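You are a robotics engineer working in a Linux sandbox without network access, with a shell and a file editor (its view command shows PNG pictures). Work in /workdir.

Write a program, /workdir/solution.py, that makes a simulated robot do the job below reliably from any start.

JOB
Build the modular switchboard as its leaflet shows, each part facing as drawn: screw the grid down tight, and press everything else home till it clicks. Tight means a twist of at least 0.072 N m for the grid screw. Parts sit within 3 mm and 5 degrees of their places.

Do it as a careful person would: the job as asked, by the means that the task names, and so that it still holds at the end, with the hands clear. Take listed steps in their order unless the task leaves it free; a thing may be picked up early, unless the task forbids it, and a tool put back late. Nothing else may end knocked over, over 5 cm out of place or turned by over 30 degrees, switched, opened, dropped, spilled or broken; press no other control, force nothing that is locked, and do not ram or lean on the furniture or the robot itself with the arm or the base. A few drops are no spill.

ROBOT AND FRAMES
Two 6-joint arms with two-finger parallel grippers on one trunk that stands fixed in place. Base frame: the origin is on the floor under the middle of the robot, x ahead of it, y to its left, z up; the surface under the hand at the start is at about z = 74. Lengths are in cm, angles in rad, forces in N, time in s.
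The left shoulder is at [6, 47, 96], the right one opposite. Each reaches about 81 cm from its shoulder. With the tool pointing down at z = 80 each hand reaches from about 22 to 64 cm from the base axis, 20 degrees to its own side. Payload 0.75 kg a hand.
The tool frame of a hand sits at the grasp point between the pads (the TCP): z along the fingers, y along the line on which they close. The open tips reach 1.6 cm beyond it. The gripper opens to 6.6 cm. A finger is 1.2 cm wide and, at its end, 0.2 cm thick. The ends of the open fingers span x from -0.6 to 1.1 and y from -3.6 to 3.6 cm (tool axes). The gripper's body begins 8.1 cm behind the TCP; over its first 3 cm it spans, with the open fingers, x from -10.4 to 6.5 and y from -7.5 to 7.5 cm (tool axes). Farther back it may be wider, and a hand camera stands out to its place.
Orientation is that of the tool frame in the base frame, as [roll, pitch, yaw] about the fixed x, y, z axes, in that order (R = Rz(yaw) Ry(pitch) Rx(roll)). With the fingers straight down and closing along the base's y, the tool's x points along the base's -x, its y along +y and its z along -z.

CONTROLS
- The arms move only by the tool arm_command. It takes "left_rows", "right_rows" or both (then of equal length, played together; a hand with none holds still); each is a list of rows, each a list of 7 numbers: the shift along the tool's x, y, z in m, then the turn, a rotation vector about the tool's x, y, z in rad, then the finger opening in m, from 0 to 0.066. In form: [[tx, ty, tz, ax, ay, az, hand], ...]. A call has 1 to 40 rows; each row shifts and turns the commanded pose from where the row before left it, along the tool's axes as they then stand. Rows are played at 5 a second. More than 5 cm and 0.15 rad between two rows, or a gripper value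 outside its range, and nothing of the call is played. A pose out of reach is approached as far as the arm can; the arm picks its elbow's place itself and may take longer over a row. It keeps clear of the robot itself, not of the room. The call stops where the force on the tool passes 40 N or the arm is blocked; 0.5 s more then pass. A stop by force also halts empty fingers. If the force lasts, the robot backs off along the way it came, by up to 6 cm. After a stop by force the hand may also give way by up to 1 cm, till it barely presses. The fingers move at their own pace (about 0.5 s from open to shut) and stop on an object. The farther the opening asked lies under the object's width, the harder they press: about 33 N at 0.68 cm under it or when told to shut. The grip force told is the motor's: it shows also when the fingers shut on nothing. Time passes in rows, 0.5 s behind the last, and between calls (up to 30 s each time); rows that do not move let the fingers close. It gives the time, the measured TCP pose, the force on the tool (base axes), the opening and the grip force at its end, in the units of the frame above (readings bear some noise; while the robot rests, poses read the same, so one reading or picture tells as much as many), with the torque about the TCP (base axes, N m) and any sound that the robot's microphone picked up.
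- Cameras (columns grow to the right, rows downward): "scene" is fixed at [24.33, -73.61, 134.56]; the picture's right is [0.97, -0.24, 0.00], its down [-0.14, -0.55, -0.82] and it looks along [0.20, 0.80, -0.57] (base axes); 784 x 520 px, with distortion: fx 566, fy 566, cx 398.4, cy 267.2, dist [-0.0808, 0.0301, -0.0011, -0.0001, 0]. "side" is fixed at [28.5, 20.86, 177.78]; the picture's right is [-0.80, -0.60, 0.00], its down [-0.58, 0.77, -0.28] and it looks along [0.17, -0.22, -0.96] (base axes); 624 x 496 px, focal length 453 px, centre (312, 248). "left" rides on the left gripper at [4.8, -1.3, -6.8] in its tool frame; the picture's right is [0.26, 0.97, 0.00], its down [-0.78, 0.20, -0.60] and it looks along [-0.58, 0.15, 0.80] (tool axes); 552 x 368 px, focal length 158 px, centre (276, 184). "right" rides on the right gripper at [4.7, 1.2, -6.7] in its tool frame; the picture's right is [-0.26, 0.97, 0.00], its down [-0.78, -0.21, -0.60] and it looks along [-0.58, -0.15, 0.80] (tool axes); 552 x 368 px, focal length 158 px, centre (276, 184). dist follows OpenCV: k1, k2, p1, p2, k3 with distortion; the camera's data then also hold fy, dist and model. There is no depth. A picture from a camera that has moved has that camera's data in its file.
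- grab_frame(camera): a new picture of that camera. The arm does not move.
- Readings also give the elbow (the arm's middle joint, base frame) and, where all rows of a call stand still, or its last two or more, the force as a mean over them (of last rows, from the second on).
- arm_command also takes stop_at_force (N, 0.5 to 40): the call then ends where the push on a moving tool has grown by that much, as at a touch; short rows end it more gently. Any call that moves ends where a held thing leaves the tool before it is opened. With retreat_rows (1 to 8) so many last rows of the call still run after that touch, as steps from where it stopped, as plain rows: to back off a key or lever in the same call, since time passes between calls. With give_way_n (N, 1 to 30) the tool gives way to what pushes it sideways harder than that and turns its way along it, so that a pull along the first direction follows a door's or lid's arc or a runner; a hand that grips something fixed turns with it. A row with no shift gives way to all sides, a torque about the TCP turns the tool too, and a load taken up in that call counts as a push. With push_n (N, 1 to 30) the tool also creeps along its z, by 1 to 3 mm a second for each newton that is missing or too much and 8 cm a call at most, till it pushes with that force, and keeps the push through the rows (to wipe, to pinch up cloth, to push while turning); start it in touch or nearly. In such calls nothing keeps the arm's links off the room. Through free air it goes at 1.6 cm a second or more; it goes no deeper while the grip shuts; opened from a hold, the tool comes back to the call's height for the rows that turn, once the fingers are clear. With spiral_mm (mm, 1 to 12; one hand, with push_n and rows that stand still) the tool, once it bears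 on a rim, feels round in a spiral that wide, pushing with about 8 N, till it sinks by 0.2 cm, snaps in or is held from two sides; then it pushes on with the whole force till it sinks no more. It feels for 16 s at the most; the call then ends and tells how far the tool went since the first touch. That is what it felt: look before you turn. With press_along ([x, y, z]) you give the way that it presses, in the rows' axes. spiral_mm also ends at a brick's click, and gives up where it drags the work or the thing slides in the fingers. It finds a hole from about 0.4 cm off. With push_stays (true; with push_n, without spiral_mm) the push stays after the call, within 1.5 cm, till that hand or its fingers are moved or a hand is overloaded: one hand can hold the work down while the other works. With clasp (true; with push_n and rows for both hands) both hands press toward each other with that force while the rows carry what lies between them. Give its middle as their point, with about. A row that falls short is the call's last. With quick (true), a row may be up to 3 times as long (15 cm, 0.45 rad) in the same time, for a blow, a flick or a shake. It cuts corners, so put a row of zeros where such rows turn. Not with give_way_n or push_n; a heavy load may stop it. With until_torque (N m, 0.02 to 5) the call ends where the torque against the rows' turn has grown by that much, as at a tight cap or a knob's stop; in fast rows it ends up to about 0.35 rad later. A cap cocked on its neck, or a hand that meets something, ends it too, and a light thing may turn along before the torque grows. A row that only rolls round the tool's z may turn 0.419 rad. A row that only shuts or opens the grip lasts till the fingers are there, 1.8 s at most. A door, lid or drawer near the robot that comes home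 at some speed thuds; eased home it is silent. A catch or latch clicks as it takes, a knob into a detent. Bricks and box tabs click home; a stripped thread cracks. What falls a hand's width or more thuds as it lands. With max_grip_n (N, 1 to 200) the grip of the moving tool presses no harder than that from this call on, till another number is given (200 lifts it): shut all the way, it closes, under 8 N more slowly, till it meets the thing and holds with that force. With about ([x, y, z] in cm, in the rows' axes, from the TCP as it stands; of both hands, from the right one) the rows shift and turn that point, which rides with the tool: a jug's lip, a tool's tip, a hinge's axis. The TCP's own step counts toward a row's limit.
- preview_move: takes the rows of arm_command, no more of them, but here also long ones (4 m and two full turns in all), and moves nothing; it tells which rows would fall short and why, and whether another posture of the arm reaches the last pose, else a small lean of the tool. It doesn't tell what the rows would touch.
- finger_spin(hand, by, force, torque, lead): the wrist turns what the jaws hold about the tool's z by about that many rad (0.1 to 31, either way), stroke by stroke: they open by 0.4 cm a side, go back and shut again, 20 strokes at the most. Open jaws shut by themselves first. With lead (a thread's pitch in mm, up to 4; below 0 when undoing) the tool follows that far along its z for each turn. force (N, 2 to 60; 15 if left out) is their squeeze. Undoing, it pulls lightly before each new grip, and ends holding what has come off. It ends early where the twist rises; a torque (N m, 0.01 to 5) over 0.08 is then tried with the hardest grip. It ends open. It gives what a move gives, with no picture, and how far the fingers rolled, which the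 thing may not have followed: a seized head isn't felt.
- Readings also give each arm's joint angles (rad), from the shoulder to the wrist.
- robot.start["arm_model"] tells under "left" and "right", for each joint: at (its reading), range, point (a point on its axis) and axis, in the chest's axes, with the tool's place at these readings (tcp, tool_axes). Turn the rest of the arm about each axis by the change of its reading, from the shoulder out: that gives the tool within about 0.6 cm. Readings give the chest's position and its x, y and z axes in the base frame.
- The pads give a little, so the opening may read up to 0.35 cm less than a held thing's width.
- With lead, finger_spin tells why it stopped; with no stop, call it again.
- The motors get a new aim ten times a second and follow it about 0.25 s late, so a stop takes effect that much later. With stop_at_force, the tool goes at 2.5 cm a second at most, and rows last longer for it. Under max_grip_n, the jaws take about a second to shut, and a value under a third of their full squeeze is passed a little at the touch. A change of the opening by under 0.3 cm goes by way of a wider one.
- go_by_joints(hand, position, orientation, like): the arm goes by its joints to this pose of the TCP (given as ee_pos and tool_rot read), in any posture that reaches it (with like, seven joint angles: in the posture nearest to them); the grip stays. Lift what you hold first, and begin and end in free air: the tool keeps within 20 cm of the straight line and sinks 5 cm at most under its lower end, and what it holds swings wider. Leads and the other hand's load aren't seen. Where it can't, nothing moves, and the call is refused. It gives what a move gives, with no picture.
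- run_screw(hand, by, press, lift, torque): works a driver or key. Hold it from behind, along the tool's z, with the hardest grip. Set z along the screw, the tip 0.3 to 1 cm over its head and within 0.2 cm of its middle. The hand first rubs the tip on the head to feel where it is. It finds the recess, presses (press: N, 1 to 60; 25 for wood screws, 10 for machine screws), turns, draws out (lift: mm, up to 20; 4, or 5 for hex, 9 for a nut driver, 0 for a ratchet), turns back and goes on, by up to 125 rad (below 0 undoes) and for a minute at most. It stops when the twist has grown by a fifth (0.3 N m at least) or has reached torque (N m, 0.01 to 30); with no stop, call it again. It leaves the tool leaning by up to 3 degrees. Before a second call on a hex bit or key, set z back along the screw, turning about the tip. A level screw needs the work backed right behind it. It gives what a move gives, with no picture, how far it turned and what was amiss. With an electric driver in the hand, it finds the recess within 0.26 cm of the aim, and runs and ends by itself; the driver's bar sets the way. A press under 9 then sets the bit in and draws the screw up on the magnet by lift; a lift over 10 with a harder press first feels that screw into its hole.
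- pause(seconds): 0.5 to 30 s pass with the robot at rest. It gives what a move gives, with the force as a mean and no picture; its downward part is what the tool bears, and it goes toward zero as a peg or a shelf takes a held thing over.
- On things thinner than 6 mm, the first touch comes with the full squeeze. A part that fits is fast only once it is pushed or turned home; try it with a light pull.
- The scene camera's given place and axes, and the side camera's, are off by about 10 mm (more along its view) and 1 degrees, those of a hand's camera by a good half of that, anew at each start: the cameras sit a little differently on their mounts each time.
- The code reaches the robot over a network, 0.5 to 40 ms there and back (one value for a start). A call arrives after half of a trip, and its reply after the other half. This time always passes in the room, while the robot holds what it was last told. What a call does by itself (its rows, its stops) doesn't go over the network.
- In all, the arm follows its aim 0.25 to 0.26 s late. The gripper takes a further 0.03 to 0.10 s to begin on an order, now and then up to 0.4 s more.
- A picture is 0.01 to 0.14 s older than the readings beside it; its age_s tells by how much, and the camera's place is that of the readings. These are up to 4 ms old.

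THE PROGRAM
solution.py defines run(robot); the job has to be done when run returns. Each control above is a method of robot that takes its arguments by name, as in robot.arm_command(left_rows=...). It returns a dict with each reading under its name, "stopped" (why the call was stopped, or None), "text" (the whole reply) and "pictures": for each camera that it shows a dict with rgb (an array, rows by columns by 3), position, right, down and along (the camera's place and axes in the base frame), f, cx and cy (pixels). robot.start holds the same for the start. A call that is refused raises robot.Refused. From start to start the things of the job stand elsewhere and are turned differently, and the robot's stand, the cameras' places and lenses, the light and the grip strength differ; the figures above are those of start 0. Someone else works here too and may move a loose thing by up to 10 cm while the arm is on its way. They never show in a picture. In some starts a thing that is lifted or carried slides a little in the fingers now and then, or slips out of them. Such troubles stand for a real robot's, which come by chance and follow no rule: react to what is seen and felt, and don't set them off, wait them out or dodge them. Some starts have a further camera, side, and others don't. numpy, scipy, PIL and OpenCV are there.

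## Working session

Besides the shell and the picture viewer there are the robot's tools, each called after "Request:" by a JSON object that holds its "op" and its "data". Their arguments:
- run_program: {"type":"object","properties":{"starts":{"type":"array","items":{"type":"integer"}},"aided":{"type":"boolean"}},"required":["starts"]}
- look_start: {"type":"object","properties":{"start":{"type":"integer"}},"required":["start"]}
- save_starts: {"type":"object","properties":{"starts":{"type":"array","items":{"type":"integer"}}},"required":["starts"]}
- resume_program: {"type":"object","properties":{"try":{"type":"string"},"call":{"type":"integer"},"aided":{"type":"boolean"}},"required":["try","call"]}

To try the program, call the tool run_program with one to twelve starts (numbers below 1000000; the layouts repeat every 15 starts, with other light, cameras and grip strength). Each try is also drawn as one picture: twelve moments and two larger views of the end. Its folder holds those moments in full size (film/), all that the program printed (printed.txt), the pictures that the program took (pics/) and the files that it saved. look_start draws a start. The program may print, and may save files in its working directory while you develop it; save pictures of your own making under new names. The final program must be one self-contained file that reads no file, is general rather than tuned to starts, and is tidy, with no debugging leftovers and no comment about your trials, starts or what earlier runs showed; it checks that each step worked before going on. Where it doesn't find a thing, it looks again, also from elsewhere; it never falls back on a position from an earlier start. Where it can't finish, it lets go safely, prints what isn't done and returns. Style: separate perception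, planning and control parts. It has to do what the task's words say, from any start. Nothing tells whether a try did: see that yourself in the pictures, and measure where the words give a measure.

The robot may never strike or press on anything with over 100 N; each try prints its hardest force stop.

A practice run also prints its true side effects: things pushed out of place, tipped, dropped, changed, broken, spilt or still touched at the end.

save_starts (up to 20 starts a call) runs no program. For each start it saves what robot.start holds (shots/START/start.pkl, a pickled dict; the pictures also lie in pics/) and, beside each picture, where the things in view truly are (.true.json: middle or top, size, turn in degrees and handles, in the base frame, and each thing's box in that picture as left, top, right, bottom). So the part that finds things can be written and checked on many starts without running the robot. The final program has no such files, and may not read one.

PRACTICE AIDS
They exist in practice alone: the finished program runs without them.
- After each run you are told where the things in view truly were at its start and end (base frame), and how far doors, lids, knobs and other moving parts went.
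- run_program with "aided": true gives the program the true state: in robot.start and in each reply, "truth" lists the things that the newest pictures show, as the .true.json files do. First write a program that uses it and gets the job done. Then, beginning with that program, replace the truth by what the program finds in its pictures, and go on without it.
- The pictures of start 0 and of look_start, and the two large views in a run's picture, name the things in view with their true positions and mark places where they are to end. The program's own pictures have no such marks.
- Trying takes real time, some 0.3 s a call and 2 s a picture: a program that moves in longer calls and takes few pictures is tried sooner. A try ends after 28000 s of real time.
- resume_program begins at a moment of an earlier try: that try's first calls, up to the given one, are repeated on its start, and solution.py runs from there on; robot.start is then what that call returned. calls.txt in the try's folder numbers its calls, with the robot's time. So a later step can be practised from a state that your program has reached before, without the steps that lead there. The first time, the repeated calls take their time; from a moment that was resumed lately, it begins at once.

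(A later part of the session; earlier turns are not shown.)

```bash
cd /workdir; sed -e 's/ w 6.*//; s/^right //; s/ t [0-9.]* cmd [^]]*]//' runs/006_start6/say.txt | grep -v '^up' | awk 'NR<=17 || (NR>=24 && NR<=76)'
```

```text
go err [ 0.05 -0.13  0.13] [-0.26  0.23 -0.03] F [-6.  -7.7 -2.9]
a err [ 0.11 -0.03  0.06] [-0.21  0.23 -0.03] F [3.7 4.2 2.2]
c err [ 0.12 -0.06  0.12] [-0.21  0.23 -0.03] F [3.  2.2 1.7]
c err [0.19 0.02 0.44] [ 0.03 -0.11  0.03] F [2.3 1.8 1.4]
c err [0.24 0.07 0.53] [ 0.15 -0.23  0.03] F [1.3 1.5 2.1]
c err [0.25 0.1  0.54] [ 0.15 -0.11  0.03] F [1.4 0.6 2.5]
a err [ 0.14  0.01 -0.17] [-0.38  0.29 -0.09] F [3.9 4.3 1.3]
b err [0.17 0.02 0.24] [-0.09  0.   -0.09] F [2.3 2.4 1.5]
a err [ 0.04 -0.05 -0.3 ] [-0.61  0.52 -0.09] F [5.2 5.8 1.2]
c err [ 0.07 -0.01 -0.1 ] [-0.49  0.4  -0.09] F [4.7 5.1 1.7]
c err [0.1  0.01 0.01] [-0.32  0.17 -0.09] F [2.6 4.9 1.7]
c err [0.12 0.03 0.1 ] [-0.32  0.17 -0.09] F [2.5 3.3 2.3]
c err [0.17 0.09 0.42] [ 0.02 -0.11 -0.09] F [1.1 2.  1.4]
a err [0.14 0.06 0.01] [-0.26  0.23 -0.09] F [3.1 3.1 2.5]
b err [0.14 0.1  0.36] [-0.09  0.   -0.09] F [2.1 1.5 2.3]
a err [ 0.1   0.04 -0.2 ] [-0.38  0.29 -0.03] F [3.7 5.1 2.2]
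c err [ 0.09  0.03 -0.06] [-0.38  0.29 -0.03] F [3.9 4.1 1.1]
tiny err [ 0.08 -0.01  0.13] [-0.32  0.17 -0.03] F [3.9 3.9 1.7]
tiny err [ 0.07 -0.02  0.12] [-0.32  0.17 -0.03] F [2.9 4.3 1.3]
tiny err [0.06 0.01 0.13] [-0.32  0.17 -0.03] F [2.6 3.1 1.4]
tiny err [0.06 0.01 0.11] [-0.32  0.17 -0.03] F [2.5 3.4 1.8]
tiny err [0.06 0.   0.1 ] [-0.32  0.17 -0.09] F [2.7 2.7 0.9]
tiny err [0.05 0.   0.09] [-0.38  0.29 -0.09] F [2.4 2.5 0.7]
tiny err [0.05 0.   0.08] [-0.38  0.29 -0.09] F [1.8 2.3 1. ]
tiny err [ 0.05 -0.01  0.09] [-0.38  0.29 -0.09] F [1.8 2.2 1.1]
tiny err [ 0.05 -0.05  0.07] [-0.38  0.29 -0.09] F [1.5 1.1 1.2]
tiny err [ 0.05 -0.05  0.06] [-0.38  0.29 -0.09] F [1.7 2.  0.1]
tinyhold err [ 0.04 -0.06  0.05] [-0.38  0.29 -0.09] F [2.2 1.1 1.3]
tinyhold err [ 0.04 -0.06  0.04] [-0.38  0.29 -0.09] F [1.  1.2 0.9]
tinyhold err [ 0.04 -0.06  0.04] [-0.38  0.29 -0.09] F [0.8 0.9 0.7]
tinyhold err [ 0.04 -0.06  0.03] [-0.38  0.29 -0.09] F [0.4 0.9 0. ]
tinyhold err [ 0.02 -0.04  0.01] [-0.38  0.29 -0.09] F [1.1 1.7 1.1]
tinyhold err [ 0.02 -0.04  0.  ] [-0.38  0.29 -0.09] F [1.7 0.8 1.5]
tinyhold err [ 0.01 -0.04  0.  ] [-0.38  0.29 -0.09] F [1.  1.2 0.2]
tinyhold err [ 0.01 -0.04 -0.  ] [-0.38  0.29 -0.09] F [ 0.9 -0.1  0.4]
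tinyhold err [ 0.01 -0.04 -0.  ] [-0.38  0.29 -0.09] F [1.1 1.1 0.3]
tinyhold err [ 0.01 -0.04 -0.01] [-0.38  0.29 -0.09] F [1.3 0.8 0. ]
small err [ 0.01 -0.04  0.02] [-0.38  0.29 -0.09] F [0.7 0.6 0.8]
small err [ 0.02 -0.04  0.04] [-0.38  0.29 -0.09] F [3.4 3.1 1.8]
small err [ 0.02 -0.03  0.07] [-0.38  0.29 -0.09] F [-3.2 -4.8  0.2]
small err [ 0.02 -0.03  0.1 ] [-0.38  0.29 -0.09] F [-3.3 -3.6  0. ]
small err [ 0.02 -0.02  0.13] [-0.38  0.29 -0.09] F [-2.9 -2.9  0.6]
small err [0.08 0.01 0.13] [-0.21  0.23 -0.09] F [2.8 3.9 1.2]
small err [0.08 0.01 0.14] [-0.26  0.23 -0.09] F [-0.6 -0.1  0.1]
small err [0.08 0.01 0.17] [-0.26  0.23 -0.03] F [-0.6 -0.6  1. ]
small err [0.1  0.03 0.18] [-0.21  0.11 -0.03] F [0.8 0.4 1.7]
small err [0.09 0.03 0.2 ] [-0.21  0.11 -0.03] F [0.3 0.  1.5]
zero err [0.1  0.02 0.16] [-0.21  0.11 -0.03] F [0.7 1.4 0.8]
zero err [0.1  0.02 0.15] [-0.21  0.11 -0.03] F [0.6 0.8 1.3]
zero err [0.1  0.02 0.14] [-0.21  0.11 -0.03] F [-0.3  0.4  0.3]
zero err [0.09 0.02 0.12] [-0.21  0.11 -0.03] F [ 1.  -0.8  0.5]
zero err [0.09 0.02 0.11] [-0.21  0.11 -0.03] F [0.4 0.3 1.3]
zero err [0.07 0.01 0.12] [-0.21  0.23 -0.03] F [ 0.7 -0.1  0.7]
go err [ 0.02  0.12 -0.6 ] [-0.49  0.92 -0.2 ] F [ 5.8  3.  -1.3]
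a err [0.11 0.17 0.52] [ 0.21 -0.17 -0.09] F [1.  0.  1.8]
c err [0.1  0.15 0.62] [ 0.32 -0.29 -0.09] F [ 0.4 -0.2  2.6]
c err [0.06 0.15 0.56] [ 0.21 -0.29 -0.09] F [0.6 1.  2.5]
c err [0.07 0.16 0.52] [ 0.21 -0.17 -0.09] F [0.8 1.1 1.9]
c err [0.14 0.19 0.55] [ 0.21 -0.17 -0.09] F [0.  1.5 1.8]
a err [0.11 0.19 0.49] [ 0.15 -0.23 -0.09] F [1.2 0.9 2.7]
b err [0.02 0.13 0.56] [ 0.26 -0.23 -0.09] F [0.7 0.8 1.9]
a err [0.05 0.14 0.61] [ 0.32 -0.23 -0.09] F [0.6 0.4 2.1]
c err [0.12 0.18 0.58] [ 0.32 -0.29 -0.09] F [0.  0.  2.2]
c err [0.1  0.17 0.66] [ 0.32 -0.29 -0.09] F [0.8 0.  1.9]
c err [0.03 0.13 0.63] [ 0.32 -0.23 -0.09] F [1.2 0.4 2.1]
c err [0.14 0.19 0.59] [ 0.32 -0.23 -0.09] F [1.3 0.  2.2]
a err [0.09 0.17 0.63] [ 0.32 -0.17 -0.09] F [0.1 0.8 2.5]
b err [0.1  0.18 0.59] [ 0.32 -0.17 -0.09] F [0.  0.5 2.1]
a err [0.03 0.15 0.63] [ 0.32 -0.23 -0.09] F [0.6 0.5 2.1]
c err [0.02 0.14 0.65] [ 0.32 -0.34 -0.09] F [1.1 0.7 2.7]
```

```bash
cd /workdir && ls -la . src dev runs | head -100 && cat src/a_geometry.py && cat dev/base.py
```

```text
.:
total 44
drwxr-xr-x  9 agent agent 4096 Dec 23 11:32 .
drwxr-xr-x 22 root  root  4096 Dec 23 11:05 ..
drwxr-xr-x  2 agent agent 4096 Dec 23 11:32 dev
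drwxr-xr-x  2 agent agent 4096 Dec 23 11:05 pics
drwxr-xr-x 10 agent agent 4096 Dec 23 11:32 runs
drwxr-xr-x 22 agent agent 4096 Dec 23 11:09 shots
-rw-r--r--  1 agent agent 4844 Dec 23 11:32 solution.py
drwxr-xr-x  2 agent agent 4096 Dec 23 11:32 src
drwxr-xr-x  3 agent agent 4096 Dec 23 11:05 start0
drwxr-xr-x  2 agent agent 4096 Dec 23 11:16 v

dev:
total 229800
drwxr-xr-x 2 agent agent      4096 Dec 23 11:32 .
drwxr-xr-x 9 agent agent      4096 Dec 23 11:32 ..
-rw-r--r-- 1 agent agent   5491949 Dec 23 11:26 ba1.pkl
-rw-r--r-- 1 agent agent       760 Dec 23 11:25 ba1.py
-rw-r--r-- 1 agent agent 218730289 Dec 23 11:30 ba2.pkl
-rw-r--r-- 1 agent agent      4300 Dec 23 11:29 ba2.py
-rw-r--r-- 1 agent agent      4116 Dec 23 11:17 base.py
-rw-r--r-- 1 agent agent      6005 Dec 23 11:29 edge.py
-rw-r--r-- 1 agent agent       728 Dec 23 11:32 exp_servo.py
-rw-r--r-- 1 agent agent  11022758 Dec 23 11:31 fing.pkl
-rw-r--r-- 1 agent agent      1210 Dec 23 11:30 fing.py
-rw-r--r-- 1 agent agent      1617 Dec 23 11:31 fing2.py
-rw-r--r-- 1 agent agent       610 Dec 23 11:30 k1.py
-rw-r--r-- 1 agent agent       814 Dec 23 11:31 k2.py
-rw-r--r-- 1 agent agent      1047 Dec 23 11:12 mont.py
-rw-r--r-- 1 agent agent      2562 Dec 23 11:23 util.py

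runs:
total 40
drwxr-xr-x 10 agent agent 4096 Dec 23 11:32 .
drwxr-xr-x  9 agent agent 4096 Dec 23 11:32 ..
drwxr-xr-x  3 agent agent 4096 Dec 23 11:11 002_start6
drwxr-xr-x  4 agent agent 4096 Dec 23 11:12 003_start0
drwxr-xr-x  4 agent agent 4096 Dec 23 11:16 004_start0
drwxr-xr-x  4 agent agent 4096 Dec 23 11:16 004_start5
drwxr-xr-x  4 agent agent 4096 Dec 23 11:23 005_start0
drwxr-xr-x  4 agent agent 4096 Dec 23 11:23 005_start1
drwxr-xr-x  4 agent agent 4096 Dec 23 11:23 005_start5
drwxr-xr-x  4 agent agent 4096 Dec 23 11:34 006_start6

src:
total 16
drwxr-xr-x 2 agent agent 4096 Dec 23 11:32 .
drwxr-xr-x 9 agent agent 4096 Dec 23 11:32 ..
-rw-r--r-- 1 agent agent 4382 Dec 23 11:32 a_geometry.py
"""Builds the modular switchboard of the leaflet with two arms and their hand cameras.

Lengths are in cm, angles in rad, poses are 4 x 4 matrices. The work frame has its origin under the
middle of the wall box, on the mat, with x away from the robot, y to its left and z up.

The file has five parts: geometry, models, perception, planning and control.
"""
import itertools
from dataclasses import dataclass, field

import cv2
import numpy as np
from scipy.optimize import least_squares
from scipy.spatial.transform import Rotation

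# ======================================================================================
# Geometry
# ======================================================================================

DEG = np.pi / 180
X, Y, Z = np.eye(3)


def shift(x=0.0, y=0.0, z=0.0):
    pose = np.eye(4)
    pose[:3, 3] = x, y, z
    return pose


def turn(rotation_vector):
    pose = np.eye(4)
    pose[:3, :3] = cv2.Rodrigues(np.asarray(rotation_vector, float))[0]
    return pose


def inverse(pose):
    result = np.eye(4)
    result[:3, :3] = pose[:3, :3].T
    result[:3, 3] = -pose[:3, :3].T @ pose[:3, 3]
    return result


def apply(pose, points):
    return np.asarray(points, float) @ pose[:3, :3].T + pose[:3, 3]


def nudged(pose, step):
    """The pose shifted by step[:3] and turned about its own origin by step[3:], in outer axes."""
    result = turn(step[3:]) @ pose
    result[:3, 3] = pose[:3, 3] + step[:3]
    return result


def difference(pose, reference):
    """The step that nudges the reference into the pose."""
    rotation = Rotation.from_matrix(pose[:3, :3] @ reference[:3, :3].T)
    return np.r_[pose[:3, 3] - reference[:3, 3], rotation.as_rotvec()]


def length(vectors):
    return np.linalg.norm(vectors, axis=-1)


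def unit(vectors):
    return vectors / np.maximum(length(vectors), 1e-9)[..., None]


def yaw_of(pose):
    return np.arctan2(pose[1, 0], pose[0, 0])


FINGERS_DOWN = turn(np.pi * Y)


class Linkage:
    """Kinematics of one arm as its motors read it: waist, shoulder, elbow and three wrist joints."""

    def __init__(self, start, side):
        model = start["arm_model"][side]
        points = np.array(model["point"])
        self.sense = np.sign(model["axis"][0][2])
        self.shoulder = points[1] + start["chest position"]
        upper = points[3] - points[1]
        self.upper = length(upper)
        self.crank = np.arctan2(length(upper[:2]), upper[2]) - model["at"][1]
        self.fore = length(points[5] - points[3])
        self.hand = length(model["tcp"] - points[5])
        self.low, self.high = np.delete(model["range"], 2, axis=0).T
        self.span = self.upper + self.fore

    def pose(self, q):
        s = self.sense
        return (shift(*self.shoulder) @ turn(s * q[0] * Z) @ turn((q[1] + self.crank) * Y)
                @ shift(z=self.upper) @ turn((q[2] - self.crank) * Y) @ shift(z=self.fore)
                @ turn(s * q[3] * Z) @ turn(q[4] * Y) @ turn(s * q[5] * Z) @ shift(z=self.hand))

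    def wrist(self, pose):
        """The wrist's middle as seen from the shoulder."""
        return pose[:3, 3] - pose[:3, 2] * self.hand - self.shoulder

    def joints(self, pose):
        wrist = self.wrist(pose)
        heading = np.arctan2(wrist[1], wrist[0])
        cosine = (wrist @ wrist - self.upper ** 2 - self.fore ** 2) / (2 * self.upper * self.fore)
        bend = np.arccos(np.clip(cosine, -1, 1))
        lean = (np.arctan2(length(wrist[:2]), wrist[2])
                - np.arctan2(self.fore * np.sin(bend), self.upper + self.fore * np.cos(bend)))
        m = (turn(heading * Z) @ turn((lean + bend) * Y))[:3, :3].T @ pose[:3, :3]
        s = self.sense
        return np.array([s * heading, lean - self.crank, bend + self.crank, s * np.arctan2(m[1, 2], m[0, 2]),
                         np.arccos(np.clip(m[2, 2], -1, 1)), s * np.arctan2(m[2, 1], -m[2, 0])])

    def weight_levers(self, q):
        """How strongly the arm's weight turns each joint, in rough units."""
        upper, fore = q[1] + self.crank, q[1] + q[2]
        hand = np.sin(fore) * np.cos(q[4]) + np.cos(fore) * np.sin(q[4]) * np.cos(q[3])
        elbow = np.sin(fore) + 0.2 * hand
        return np.array([0, 1.3 * np.sin(upper) + elbow, elbow, -np.sin(fore) * np.sin(q[4]) * np.sin(q[3]),
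                         np.cos(fore) * np.sin(q[4]) + np.sin(fore) * np.cos(q[4]) * np.cos(q[3]), 0])


import numpy as np, cv2, pickle, time
from scipy.spatial.transform import Rotation as Rot
np.set_printoptions(precision=2,suppress=True,linewidth=200)
DOWN=np.diag([-1.,1.,-1.])
def rz(a): return Rot.from_rotvec([0,0,a]).as_matrix()
def ry(a): return Rot.from_rotvec([0,a,0]).as_matrix()
def rx(a): return Rot.from_rotvec([a,0,0]).as_matrix()
LOG=[]
def say(*a):
    with open('say.txt','a') as f: print(*a,file=f)
def rec(tag,r):
    LOG.append((tag,{k:v for k,v in r.items()}))
def dump():
    pickle.dump(LOG,open('log.pkl','wb'))
class Arm:
    def __init__(s,robot,side):
        s.robot=robot;s.side=side;s.take(robot.start);s.cp=s.p.copy();s.cR=s.R.copy();s.open=6.6
    def take(s,r):
        s.r=r;s.p=np.array(r[s.side+'_ee_pos'],float);s.R=Rot.from_euler('xyz',r[s.side+'_tool_rot']).as_matrix()
        s.F=np.array(r[s.side+'_contact_force']);s.w=r[s.side+'_width'];s.q=np.array(r[s.side+'_joint angles'])
    def rows(s,p,R,step=3.,turn=.12,n=None):
        p=np.array(p,float);rv=Rot.from_matrix(s.cR.T@R).as_rotvec()
        n=n or int(max(1,np.ceil(np.linalg.norm(p-s.cp)/step),np.ceil(np.linalg.norm(rv)/turn)))
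        out=[];Rk=s.cR
        for i in range(n):
            out.append([*(Rk.T@(p-s.cp)/n/100),*(rv/n),s.open/100]);Rk=Rk@Rot.from_rotvec(rv/n).as_matrix()
        return [[float(x) for x in r] for r in out]
    def go(s,p,R=None,step=3.,turn=.12,tag='go',hold=0,**kw):
        R=s.cR if R is None else R
        rows=s.rows(p,R,step,turn)+[[0,0,0,0,0,0,s.open/100]]*hold
        for i in range(0,len(rows),40):
            t=time.time()
            r=s.robot.arm_command(**{s.side+'_rows':rows[i:i+40]},**kw);s.take(r);rec(tag,r)
        s.cp=np.array(p,float);s.cR=R
        say(s.side,tag,'t',r['clock'],'cmd',s.cp,'err',s.p-s.cp,np.degrees(Rot.from_matrix(s.R@R.T).as_rotvec()),'F',s.F,'w',s.w,'q',s.q,r['stopped'],list(r.get('pictures',{})),'%.1fs'%(time.time()-t))
        return r
    def look(s,cam=None):
        t=time.time()
        r=s.robot.grab_frame(camera=cam or s.side);rec('look',r);return r
UP=np.hypot(5.955,30.);UPA=np.arctan2(5.955,30.);FORE=30.;HAND=19.97
LO=np.array([-3.05,-1.81,.035,-3.05,-1.83,-3.05]);HI=np.array([3.05,1.22,3.1,3.05,2.199,3.05])
def fk(side,q):
    s=1 if side=='right' else -1
    R=rz(s*q[0])@ry(q[1]);p=np.array([6,-47*s,96.])+R@[5.955,0,30]
    R=R@ry(q[2]);p=p+R[:,2]*FORE
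    R=R@rz(s*q[3])@ry(q[4])@rz(s*q[5])
    return p+R[:,2]*HAND,R
def ik(side,p,R):
    s=1 if side=='right' else -1
    w=np.array(p)-R[:,2]*HAND-[6,-47*s,96.]
    h=np.arctan2(w[1],w[0]);d=np.linalg.norm(w)
    c=(d*d-UP*UP-FORE*FORE)/(2*UP*FORE)
    if c>=1: return None
    b=np.arccos(c);a=np.arctan2(np.hypot(w[0],w[1]),w[2])-np.arctan2(FORE*np.sin(b),UP+FORE*np.cos(b))
    M=(rz(h)@ry(a+b)).T@R
    return np.array([s*h,a-UPA,b+UPA,s*np.arctan2(M[1,2],M[0,2]),np.arccos(M[2,2]),s*np.arctan2(M[2,1],-M[2,0])])
def ok(side,p,R):
    q=ik(side,p,R);return q is not None and (q>LO+.03).all() and (q<HI-.03).all() and q[2]>.35
CAM={'left':np.array([4.75,-1.27,-6.75]),'right':np.array([4.75,1.27,-6.75])}
def view(A,tgt,dist,R,ang=15,**kw):
    """camera at dist from tgt, tgt seen ang degrees off the tool's z towards the fingers"""
    c=CAM[A.side];u=-np.array([c[0],c[1],0])/np.hypot(c[0],c[1]);d=u*np.sin(np.radians(ang))+np.array([0,0,np.cos(np.radians(ang))])
    p=np.array(tgt)-R@(c+d*dist)
    if not ok(A.side,p,R): say('unreachable',tgt,p);return
    A.go(p,R,**kw);A.look()
def q6(A): return np.delete(A.q,2)

def goj(A,p,R,tag='go'):
    """joint-space path"""
    qa=ik(A.side,A.cp,A.cR);qb=ik(A.side,p,R)
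    n=int(max(1,np.ceil(np.abs((qb-qa)/[.06,.06,.08,.1,.1,.1]).max()),np.ceil(np.abs(qb-qa).sum()/.2)))
    rows=[];pa=A.cp.copy()
    for i in range(1,n+1):
        pk,Rk=fk(A.side,qa+(qb-qa)*i/n)
        if i==n: pk,Rk=np.array(p,float),R
        rows+=A.rows(pk,Rk,4.5,.14);A.cp,A.cR=pk,Rk
    for i in range(0,len(rows),40):
        r=A.robot.arm_command(**{A.side+'_rows':rows[i:i+40]});A.take(r);rec(tag,r)
    LOG[-1][1]['qc']=qb
    say(A.side,tag,A.cp,A.p-A.cp,np.degrees(Rot.from_matrix(A.R@R.T).as_rotvec()),A.F,r['stopped'])
```

```bash
cd /workdir && cat dev/util.py dev/mont.py dev/edge.py dev/ba2.py; cat solution.py | tail -60
```

```text
import numpy as np, cv2, pickle, json, glob
np.set_printoptions(precision=2,suppress=True,linewidth=200)
def ray(c,uv):
    K=np.array([[c['f'],0,c['cx']],[0,c.get('fy',c['f']),c['cy']],[0,0,1]],float)
    p=cv2.undistortPoints(np.array([[uv]],float),K,np.array(c.get('dist',[0]*5),float))[0,0]
    d=p[0]*np.array(c['right'])+p[1]*np.array(c['down'])+np.array(c['along'])
    return np.array(c['position'],float),d/np.linalg.norm(d)
def tri(rs):
    A=0;b=0
    for o,d in rs:
        M=np.eye(3)-np.outer(d,d);A=A+M;b=b+M@o
    return np.linalg.solve(A,b)
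def onz(c,uv,z):
    o,d=ray(c,uv);return o+d*(z-o[2])/d[2]
from scipy.spatial.transform import Rotation as Rot
from scipy.optimize import least_squares
import itertools
SG=np.array(list(itertools.product([-.5,.5],repeat=3)))
def camR(c): 
    M=np.array([c['right'],c['down'],c['along']],float).T
    u,_,v=np.linalg.svd(M);return u@v
def corners(t):
    return np.array(t['centre'])+(SG*np.array(t['size']))@Rot.from_euler('z',t['yaw'],degrees=True).as_matrix().T
def truecam(c,things,freef=False):
    R0=camR(c);p0=np.array(c['position'],float)
    th=[t for t in things if 'box' in t and t.get('tilt',0)==0]
    C=np.array([corners(t) for t in th]);B=np.array([t['box'] for t in th],float)
    H,W=368,552
    ok=(B>0)&(B<[W,H,W,H])
    ok&=(((C-p0)@R0)[...,2].min(1)>1)[:,None]
    def res(x):
        R=Rot.from_rotvec(x[3:6]).as_matrix()@R0
        P=(C-p0-x[:3])@R;uv=P[...,:2]/P[...,2:]*(c['f']+(x[6] if freef else 0))+[c['cx'],c['cy']]
        return (np.hstack([uv.min(1),uv.max(1)])-B)[ok]
    s=least_squares(res,np.zeros(7 if freef else 6),loss='soft_l1');s=least_squares(res,s.x,loss='cauchy',f_scale=.7)
    return p0+s.x[:3],Rot.from_rotvec(s.x[3:6]).as_matrix()@R0,s
def views(run):
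    """list of dicts: side, rgb, tool pose read, camera read, width, tag, truth"""
    L=pickle.load(open(f'runs/{run}/log.pkl','rb'));out=[];last=None;lt=None
    for tag,r in L:
        if tag!='look': last=r;lt=tag;continue
        n,c=list(r['pictures'].items())[0]
        if n not in('left','right'):continue
        out.append(dict(side=n,rgb=c['rgb'],p=np.array(last[n+'_ee_pos']),R=Rot.from_euler('xyz',last[n+'_tool_rot']).as_matrix(),cp=np.array(c['position']),cR=camR(c),w=last[n+'_width'],tag=lt,truth=r.get('truth'),q=np.delete(last[n+'_joint angles'],2),qc=last.get('qc'),F=last[n+'_contact_force']))
    return out
def proj(v,P,p=None,R=None):
    X=(np.asarray(P)-(v['cp'] if p is None else p))@(v['cR'] if R is None else R)
    return X[...,:2]/X[...,2:]*157.9+[275.5,183.5],X[...,2]
import sys
from PIL import Image, ImageDraw
def mont(files,out,cols=2,scale=1.0,rot=False,crop=None):
    ims=[]
    for f in files:
        im=Image.open(f).convert('RGB') if isinstance(f,str) else Image.fromarray(f)
        if crop: im=im.crop(crop)
        if rot: im=im.rotate(180)
        im=im.resize((int(im.width*scale),int(im.height*scale)),Image.LANCZOS)
        if isinstance(f,str): ImageDraw.Draw(im).text((2,2),f.split('/')[-1],fill=(255,255,0))
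        ims.append(im)
    w=max(i.width for i in ims);h=max(i.height for i in ims)
    W=Image.new('RGB',(w*cols,h*((len(ims)+cols-1)//cols)))
    for i,im in enumerate(ims): W.paste(im,((i%cols)*w,(i//cols)*h))
    W.save(out)
if __name__=='__main__':
    import argparse
    a=argparse.ArgumentParser();a.add_argument('f',nargs='+');a.add_argument('-o',default='v/m.png');a.add_argument('-c',type=int,default=2);a.add_argument('-s',type=float,default=1);a.add_argument('-r',action='store_true');a.add_argument('-k',type=int,nargs=4)
    a=a.parse_args();mont(a.f,a.o,a.c,a.s,a.r,a.k)
from dev.util import *
F=157.9;C0=np.array([275.5,183.5])
def rect(cx,cy,hx,hy,z):
    P=np.array([[cx-hx,cy-hy,z],[cx+hx,cy-hy,z],[cx+hx,cy+hy,z],[cx-hx,cy+hy,z]]);return [(P[i],P[(i+1)%4]) for i in range(4)]
def pj(P,p,R,f=F,c0=C0):
    X=(P-p)@R;return X[...,:2]/np.maximum(X[...,2:],.05)*f+c0,X[...,2]
def hidden(P,eye,boxes):
    h=np.zeros(len(P),bool)
    for c,half,Rb in boxes:
        o=(eye-c)@Rb;d=(P-eye)@Rb;d=np.where(abs(d)<1e-9,1e-9,d);hh=np.maximum(np.array(half)-.04,.01)
        t0=(-hh-o)/d;t1=(hh-o)/d;a=np.minimum(t0,t1).max(1);b=np.maximum(t0,t1).min(1)
        h|=(a<b)&(a<.998)&(b>0)
    return h
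def fingermask(rgb):
    g=cv2.GaussianBlur(rgb.astype(np.float32).mean(2),(0,0),1)
    m=(g<75).astype(np.uint8);m=cv2.morphologyEx(m,cv2.MORPH_OPEN,np.ones((3,3)))
    n,l=cv2.connectedComponents(m);keep=set(l[-1])-{0}
    m=np.isin(l,list(keep)).astype(np.uint8);m=cv2.morphologyEx(m,cv2.MORPH_CLOSE,np.ones((25,25)))
    return cv2.dilate(m,np.ones((11,11)))>0
def measure(img,uv,tn,rng,sig=None):
    nr=np.stack([-tn[:,1],tn[:,0]],1)
    s=np.arange(-rng-1.5,rng+1.6,.5);a=np.arange(-3,3.1,1.5)
    Q=(uv[:,None,None]+s[None,:,None,None]*nr[:,None,None]+a[None,None,:,None]*tn[:,None,None]).astype(np.float32)
    pr=cv2.remap(img,Q[...,0].reshape(len(uv),-1),Q[...,1].reshape(len(uv),-1),cv2.INTER_LINEAR,borderMode=cv2.BORDER_REPLICATE).reshape(len(uv),len(s),len(a),3).mean(2)
    g=np.linalg.norm(pr[:,2:]-pr[:,:-2],axis=2);s=s[1:-1]
    pk=(g[:,1:-1]>=g[:,:-2])&(g[:,1:-1]>g[:,2:])
    sc=np.where(pk,np.sqrt(g[:,1:-1])*np.exp(-.5*(s[1:-1]/(sig or rng*.6))**2),0)
    k=sc.argmax(1)+1;i=np.arange(len(uv));g0,g1,g2=g[i,k-1],g[i,k],g[i,k+1]
    off=s[k]+.25*(g0-g2)/np.minimum(g0-2*g1+g2,-1e-6)
    return uv+off[:,None]*nr,nr,np.where(sc.max(1)>0,g1,0)
def samples(S,p,R,boxes,mask,step=.8):
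    idx=[];tt=[]
    for i,(a,b) in enumerate(S):
        n=max(1,int(np.linalg.norm(b-a)/step));idx+=[i]*n;tt+=list((np.arange(n)+.7)/(n+.4))
    idx=np.array(idx);tt=np.array(tt)[:,None];P=S[idx,0]*(1-tt)+S[idx,1]*tt
    uv,z=pj(P,p,R);ok=(z>1)&(uv>5).all(1)&(uv<[546,362]).all(1)&(np.linalg.norm(P-p,axis=1)<45)
    ok[ok]=~mask[uv[ok,1].astype(int),uv[ok,0].astype(int)]
    ok[ok]=~hidden(P[ok],p,boxes)
    idx,tt,P,uv=idx[ok],tt[ok],P[ok],uv[ok]
    tn=pj(P+(S[idx,1]-S[idx,0])*1e-3,p,R)[0]-uv;tn/=np.linalg.norm(tn,axis=1)[:,None]
    return idx,tt,P,uv,tn
def jac(P,nr,p,R):
    X=(P-p)@R;g=np.stack([nr[:,0],nr[:,1],-(nr*X[:,:2]).sum(1)/X[:,2]],1)*F/X[:,2:];g=g@R.T
    return np.hstack([-g,np.cross(g,P-p)])
def track(v,S,boxes,p,R,rngs,prior=(1.5,.08)):
    p0,R0=p.copy(),R.copy();W0=np.diag([prior[0]**-2]*3+[prior[1]**-2]*3)
    for rng in rngs:
        idx,tt,P,uv,tn=samples(S,p,R,boxes,v['mask'])
        if len(P)<20: return None
        m,nr,g=measure(v['img'] if rng<5 else v['img2'],uv,tn,rng)
        for it in range(5):
            e=((m-pj(P,p,R)[0])*nr).sum(1);J=jac(P,nr,p,R);c=max(.4,rng*.5**(it))
            w=np.minimum(g/8,1)**2/(1+(e/c)**2)**2/max(1,c)**2
            H=J.T@(J*w[:,None]);x=np.linalg.solve(H+W0,J.T@(w*e)-W0@np.r_[p-p0,Rot.from_matrix(R@R0.T).as_rotvec()])
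            p=p+x[:3];R=Rot.from_rotvec(x[3:]).as_matrix()@R
    good=(abs(e)<1)&(g>3)
    return dict(p=p,R=R,n=len(P),good=good.sum(),H=H,obs=(idx,tt,m,nr,g),e=e)
def prep(V):
    M={s:fingermask([v for v in V if v['side']==s and v['tag']=='finger'][0]['rgb']) for s in('left','right')}
    for v in V:
        v['mask']=M[v['side']]
def load(v):
    v['img']=cv2.GaussianBlur(v['rgb'].astype(np.float32),(0,0),.7);v['img2']=cv2.GaussianBlur(v['img'],(0,0),1.)
def unload(v): v.pop('img');v.pop('img2')
def draw(v,S,boxes,p,R,sc=2):
    im=cv2.resize(v['rgb'],None,fx=sc,fy=sc,interpolation=cv2.INTER_CUBIC)
    for u in samples(S,p,R,boxes,v['mask'],.4)[3]: cv2.circle(im,tuple(np.round(((u+.5)*sc-.5)*16).astype(int)),14,(0,255,255),-1,cv2.LINE_AA,4)
    return im
D0=dict(ox=8,oy=11.25,ix=7.15,iy=10.4,ly=8.2,lz=79.5,fz=75.8,bx=3.2,gx=-3.2,my=0,mhx=.8,mhy=1.7,gz=77.7,gox=7,goy=10.25,gcx=-4,gcy=27,rx=3.4,sl=2.,pitch=2.25,div=.2,ccx=11.6,ccy=27,cz=78.1,cox=8.2,coy=11.6,crx=3.4,wx=2.3,wy=6.85,matf=-12,matl=39.5,matr=-41,tabf=-15.2,matb=20,nb=-42.3,hcx=16,hcy=-30,hx=1,hy=3,hz=76.)
def model(D,B):
    d=type('D',(),D);S=rect(0,0,d.ox,d.oy,80.2)+rect(0,0,d.ix,d.iy,80.2)+rect(0,0,d.ix,d.ly,d.lz)[0::2]+rect(0,0,d.ix,d.iy,d.lz)[0::2]
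    S+=rect(d.bx,d.my,d.mhx,d.mhy,d.fz)+rect(d.gx,d.my,d.mhx,d.mhy,d.fz)+rect(d.gcx,d.gcy,d.gox,d.goy,d.gz)
    for sx,ws in ((1,[1,1,1,1,2]),(-1,[1,2,1,1,1])):
        u=3
        for w in ws: S+=rect(d.gcx+sx*d.rx,d.gcy+(u-w/2)*d.pitch,d.sl,(w*d.pitch-d.div)/2,d.gz);u-=w
        S+=rect(d.ccx+sx*d.crx,d.ccy,d.wx,d.wy,d.cz)
    S+=rect(d.ccx,d.ccy,d.cox,d.coy,d.cz)
    S+=[([d.matf,d.matr,75.2],[d.matf,d.matl,75.2]),([d.matf,d.matr,75.2],[17,d.matr,75.2]),([d.matf,d.matl,75.2],[17,d.matl,75.2]),([d.matb,d.matr,75.2],[d.matb,-10,75.2]),([d.tabf,-60,74],[d.tabf,40,74]),([-12,d.nb,75.2],[20,d.nb,75.2]),([d.matf,d.nb,75.2],[d.matf,-60,75.2])]+rect(d.hcx,d.hcy,d.hx,d.hy,d.hz)
    I=np.eye(3);bx=[]
    for s in(-1,1):
        bx+=[([s*(d.ox+d.ix)/2,0,77.7],[(d.ox-d.ix)/2,d.oy,2.5],I),([0,s*(d.oy+d.iy)/2,77.7],[d.ox,(d.oy-d.iy)/2,2.5],I),([0,s*(d.ly+d.iy)/2,(75.2+d.lz)/2],[d.ix,(d.iy-d.ly)/2,(d.lz-75.2)/2],I)]
    bx+=[([d.gcx,d.gcy,d.gz-.15],[d.gox,d.goy,.15],I),([d.ccx,d.ccy,d.cz-.35],[d.cox,d.coy,.35],I)]
    bx+=[([4,0,74.6],[16,39.9,.6],I)]
    return np.array(S,float)+B,[(np.array(c)+B,h,r) for c,h,r in bx]
def partboxes(T):
    return [(np.array(t['centre']),np.array(t['size'])/2+.15,Rot.from_euler('z',t['yaw'],degrees=True).as_matrix()) for t in T if max(t['size'])<8]
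def ortho(rgb,p,R,c,half,z,ppc=20,mask=None):
    xs=c[0]+half[0]-(np.arange(int(2*half[0]*ppc))+.5)/ppc;ys=c[1]+half[1]-(np.arange(int(2*half[1]*ppc))+.5)/ppc
    P=np.stack([*np.meshgrid(xs,ys,indexing='ij'),np.full((len(xs),len(ys)),z)],-1)
    uv=pj(P,p,R)[0].astype(np.float32)
    return cv2.remap(rgb,uv[...,0],uv[...,1],cv2.INTER_CUBIC)
from dev.edge import *
from dev.base import fk,ik,rz,ry
RUNS=(('005_start0',[50.2,2,0]),('005_start5',[40.2,7,0]),('005_start1',[40.2,2,0]))
def grav(q):
    a=q[1]+.196;b=q[1]+q[2]
    zx=np.sin(b)*np.cos(q[4])+np.cos(b)*np.sin(q[4])*np.cos(q[3])
    d5=-np.sin(b)*np.sin(q[4])*0+(np.cos(b)*np.sin(q[4])+np.sin(b)*np.cos(q[4])*np.cos(q[3]))
    d4=-np.sin(b)*np.sin(q[4])*np.sin(q[3])
    return np.array([0,1.3*np.sin(a)+np.sin(b)+.2*zx,np.sin(b)+.2*zx,d4,d5,0])
def kin(v,x):
    q=v['qr'];p0,R0=fk(v['side'],q)
    p,R=fk(v['side'],q+x[:6]+x[12:18]*grav(q))
    return p+R@(R0.T@(v['cp']-p0)+x[6:9])+x[18:21],R@Rot.from_rotvec(x[9:12]).as_matrix()@R0.T@v['cR']
SIG=np.r_[[.02,.02,.02,.05,.05,.05],[.6]*3,[.01]*3,[.02]*6,[.3]*3]
def fitkin(A):
    def res(x):
        o=[]
        for v in A:
            p,R=kin(v,x);o.append(v['L']@np.r_[v['fit']['p']-p,Rot.from_matrix(v['fit']['R']@R.T).as_rotvec()])
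        return np.r_[np.ravel(o),x/SIG]
    for v in A:
        C=np.linalg.inv(v['fit']['H']+1e-3*np.eye(6))+np.diag([.1**2]*3+[.005**2]*3);v['L']=np.linalg.cholesky(np.linalg.inv(C)).T
    return least_squares(res,np.zeros(len(SIG)),loss='soft_l1',x_scale=SIG,max_nfev=15).x
def parts(v):
    S=[]
    for t in v['truth']:
        if t['size'][1]==4.5:
            S+=list(np.array(rect(0,0,2.24 if t['size'][0]>3 else 1.11,2.25,0))@rz(np.radians(t['yaw'])).T+[*t['centre'][:2],t['foot_top_z'][0]+3.5])
    return np.array(S).reshape(-1,2,3)
if __name__=='__main__':
    o=pickle.load(open('dev/ba1.pkl','rb'));V=[];D=dict(D0,f=157.9,cx=275.5,cy=183.5);D.update(bx=3,gx=-3,ix=7.13,iy=10.38,ly=7.65,lz=79.2,fz=75.85,mhx=.6,mhy=2,gz=77.9,rx=3.35,crx=3.35,div=.25,matr=-40.5,matb=20.15,nb=-42.5,hcx=15.8,hcy=-29.8,hy=2.76,hz=76.3,matl=39.5)
    for run,B in RUNS:
        W=views(run);prep(W)
        for i,v in enumerate(W):
            if (run,i) in o: v.update(run=run,i=i,B=np.array(B),fit=o[run,i],qr=ik(v['side'],v['p'],v['R']));V.append(v)
    keys=[k for k in D if k not in('ox','oy')]
    for it in range(5):
        for run,B in RUNS:
            for s in('left','right'):
                A=[v for v in V if v['run']==run and v['side']==s]
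                if it in(0,2): x=fitkin(A)
                for v in A:
                    load(v);S,bx=model(D,v['B']);bx=bx+partboxes(v['truth'])
                    c=[track(v,S,bx,v['fit']['p'],v['fit']['R'],(4,3) if it<3 else (2,),(.5,.03))]+([track(v,S,bx,*kin(v,x),(8,5,3),(.5,.03))] if it in(0,2) else [])
                    c=[r for r in c if r]
                    if c: v['fit']=max(c,key=lambda r:r['good'])
                    unload(v)
        for k in range(3):
            S0=model(D,0)[0];dS=np.array([(model({**D,k:D[k]+1},0)[0]-S0) for k in keys])
            H=np.eye(len(keys))*1;b=np.zeros(len(keys));keep=[];E=[]
            for v in V:
                r=v['fit'];idx,tt,m,nr,g=r['obs'];S=S0+v['B'];P=S[idx,0]*(1-tt)+S[idx,1]*tt
                uv=pj(P,r['p'],r['R'],D['f'],[D['cx'],D['cy']])[0]
                e=((m-uv)*nr).sum(1);J=jac(P,nr,r['p'],r['R'])
                JD=np.einsum('knj,nj->nk',dS[:,idx,0]*(1-tt)+dS[:,idx,1]*tt,-J[:,:3]);JD[:,-3]=((uv-C0)*nr).sum(1)/F;JD[:,-2:]=nr
                w=np.minimum(g/8,1)**2/(1+(e/(1.5 if it<2 else .6))**2)**2*(r['good']>.6*r['n']);E+=list(e[g>8])
                A=np.linalg.inv(J.T@(J*w[:,None])+np.diag([4]*3+[1000]*3));Bm=J.T@(JD*w[:,None])
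                H+=JD.T@(JD*w[:,None])-Bm.T@A@Bm;b+=JD.T@(w*e)-Bm.T@A@J.T@(w*e);keep.append((r,A,Bm,J.T@(w*e)))
            d=np.linalg.solve(H,b)
            for k,x_ in zip(keys,d): D[k]+=x_
            for r,A,Bm,g in keep:
                x_=A@(g-Bm@d);r['p']=r['p']+x_[:3];r['R']=Rot.from_rotvec(x_[3:]).as_matrix()@r['R']
        print(it,np.median(np.abs(E)),{k:round(float(x),2) for k,x in D.items()} if it in(0,4) else '')
    pickle.dump((D,V),open('dev/ba2.pkl','wb'))
    for run,B in RUNS:
        for s in('left','right'):
            A=[v for v in V if v['run']==run and v['side']==s];x=fitkin(A)
            print(run,s,'off',np.degrees(x[:6]),'cam',x[6:9],np.degrees(x[9:12]),'g',np.degrees(x[13:17]),x[18:])
            e=np.array([np.r_[v['fit']['p']-kin(v,x)[0],np.degrees(Rot.from_matrix(v['fit']['R']@kin(v,x)[1].T).as_rotvec())] for v in A])
            print('   resid',np.median(abs(e),0)*1.48)
UP=np.hypot(5.955,30.);UPA=np.arctan2(5.955,30.);FORE=30.;HAND=19.97
LO=np.array([-3.05,-1.81,.035,-3.05,-1.83,-3.05]);HI=np.array([3.05,1.22,3.1,3.05,2.199,3.05])
def fk(side,q):
    s=1 if side=='right' else -1
    R=rz(s*q[0])@ry(q[1]);p=np.array([6,-47*s,96.])+R@[5.955,0,30]
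    R=R@ry(q[2]);p=p+R[:,2]*FORE
    R=R@rz(s*q[3])@ry(q[4])@rz(s*q[5])
    return p+R[:,2]*HAND,R
def ik(side,p,R):
    s=1 if side=='right' else -1
    w=np.array(p)-R[:,2]*HAND-[6,-47*s,96.]
    h=np.arctan2(w[1],w[0]);d=np.linalg.norm(w)
    c=(d*d-UP*UP-FORE*FORE)/(2*UP*FORE)
    if c>=1: return None
    b=np.arccos(c);a=np.arctan2(np.hypot(w[0],w[1]),w[2])-np.arctan2(FORE*np.sin(b),UP+FORE*np.cos(b))
    M=(rz(h)@ry(a+b)).T@R
    return np.array([s*h,a-UPA,b+UPA,s*np.arctan2(M[1,2],M[0,2]),np.arccos(M[2,2]),s*np.arctan2(M[2,1],-M[2,0])])
def ok(side,p,R):
    q=ik(side,p,R);return q is not None and (q>LO+.03).all() and (q<HI-.03).all() and q[2]>.35
CAM={'left':np.array([4.75,-1.27,-6.75]),'right':np.array([4.75,1.27,-6.75])}
def view(A,tgt,dist,R,ang=15,**kw):
    """camera at dist from tgt, tgt seen ang degrees off the tool's z towards the fingers"""
    c=CAM[A.side];u=-np.array([c[0],c[1],0])/np.hypot(c[0],c[1]);d=u*np.sin(np.radians(ang))+np.array([0,0,np.cos(np.radians(ang))])
    p=np.array(tgt)-R@(c+d*dist)
    if not ok(A.side,p,R): say('unreachable',tgt,p);return
    A.go(p,R,**kw);A.look()
def q6(A): return np.delete(A.q,2)

def goj(A,p,R,tag='go'):
    """joint-space path"""
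    qa=ik(A.side,A.cp,A.cR);qb=ik(A.side,p,R)
    n=int(max(1,np.ceil(np.abs((qb-qa)/[.06,.06,.08,.1,.1,.1]).max()),np.ceil(np.abs(qb-qa).sum()/.2)))
    rows=[];pa=A.cp.copy()
    for i in range(1,n+1):
        pk,Rk=fk(A.side,qa+(qb-qa)*i/n)
        if i==n: pk,Rk=np.array(p,float),R
        rows+=A.rows(pk,Rk,4.5,.14);A.cp,A.cR=pk,Rk
    for i in range(0,len(rows),40):
        r=A.robot.arm_command(**{A.side+'_rows':rows[i:i+40]});A.take(r);rec(tag,r)
    LOG[-1][1]['qc']=qb
    say(A.side,tag,A.cp,A.p-A.cp,np.degrees(Rot.from_matrix(A.R@R.T).as_rotvec()),A.F,r['stopped'])
def run(robot):
    R=Arm(robot,'right');A=R
    rec('start',robot.start)
    rng=np.random.default_rng(0)
    for P in ([44,-5,88],[42,-25,85]):
        P=np.array(P,float)
        A.go(P+[0,0,5],DOWN)
        for k in range(6):
            A.go(P+[0,0,2],step=1,tag='a')
            if k%2: A.go(P,step=.25,tag='b')
            else:
                for z in (1.5,1,.5,0): A.go(P+[0,0,z],step=.5,tag='c')
            A.go(P+[0,0,5],step=2,tag='up')
        A.go(P,step=1)
        for k in range(10): A.go(A.cp-[0,0,.002],tag='tiny')
        for k in range(10): A.go(A.cp-[0,0,.002],tag='tinyhold',hold=2)
        for k in range(10): A.go(A.cp-[0,0,.03],tag='small')
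        for k in range(6): A.go(A.cp,tag='zero')
    dump()
```

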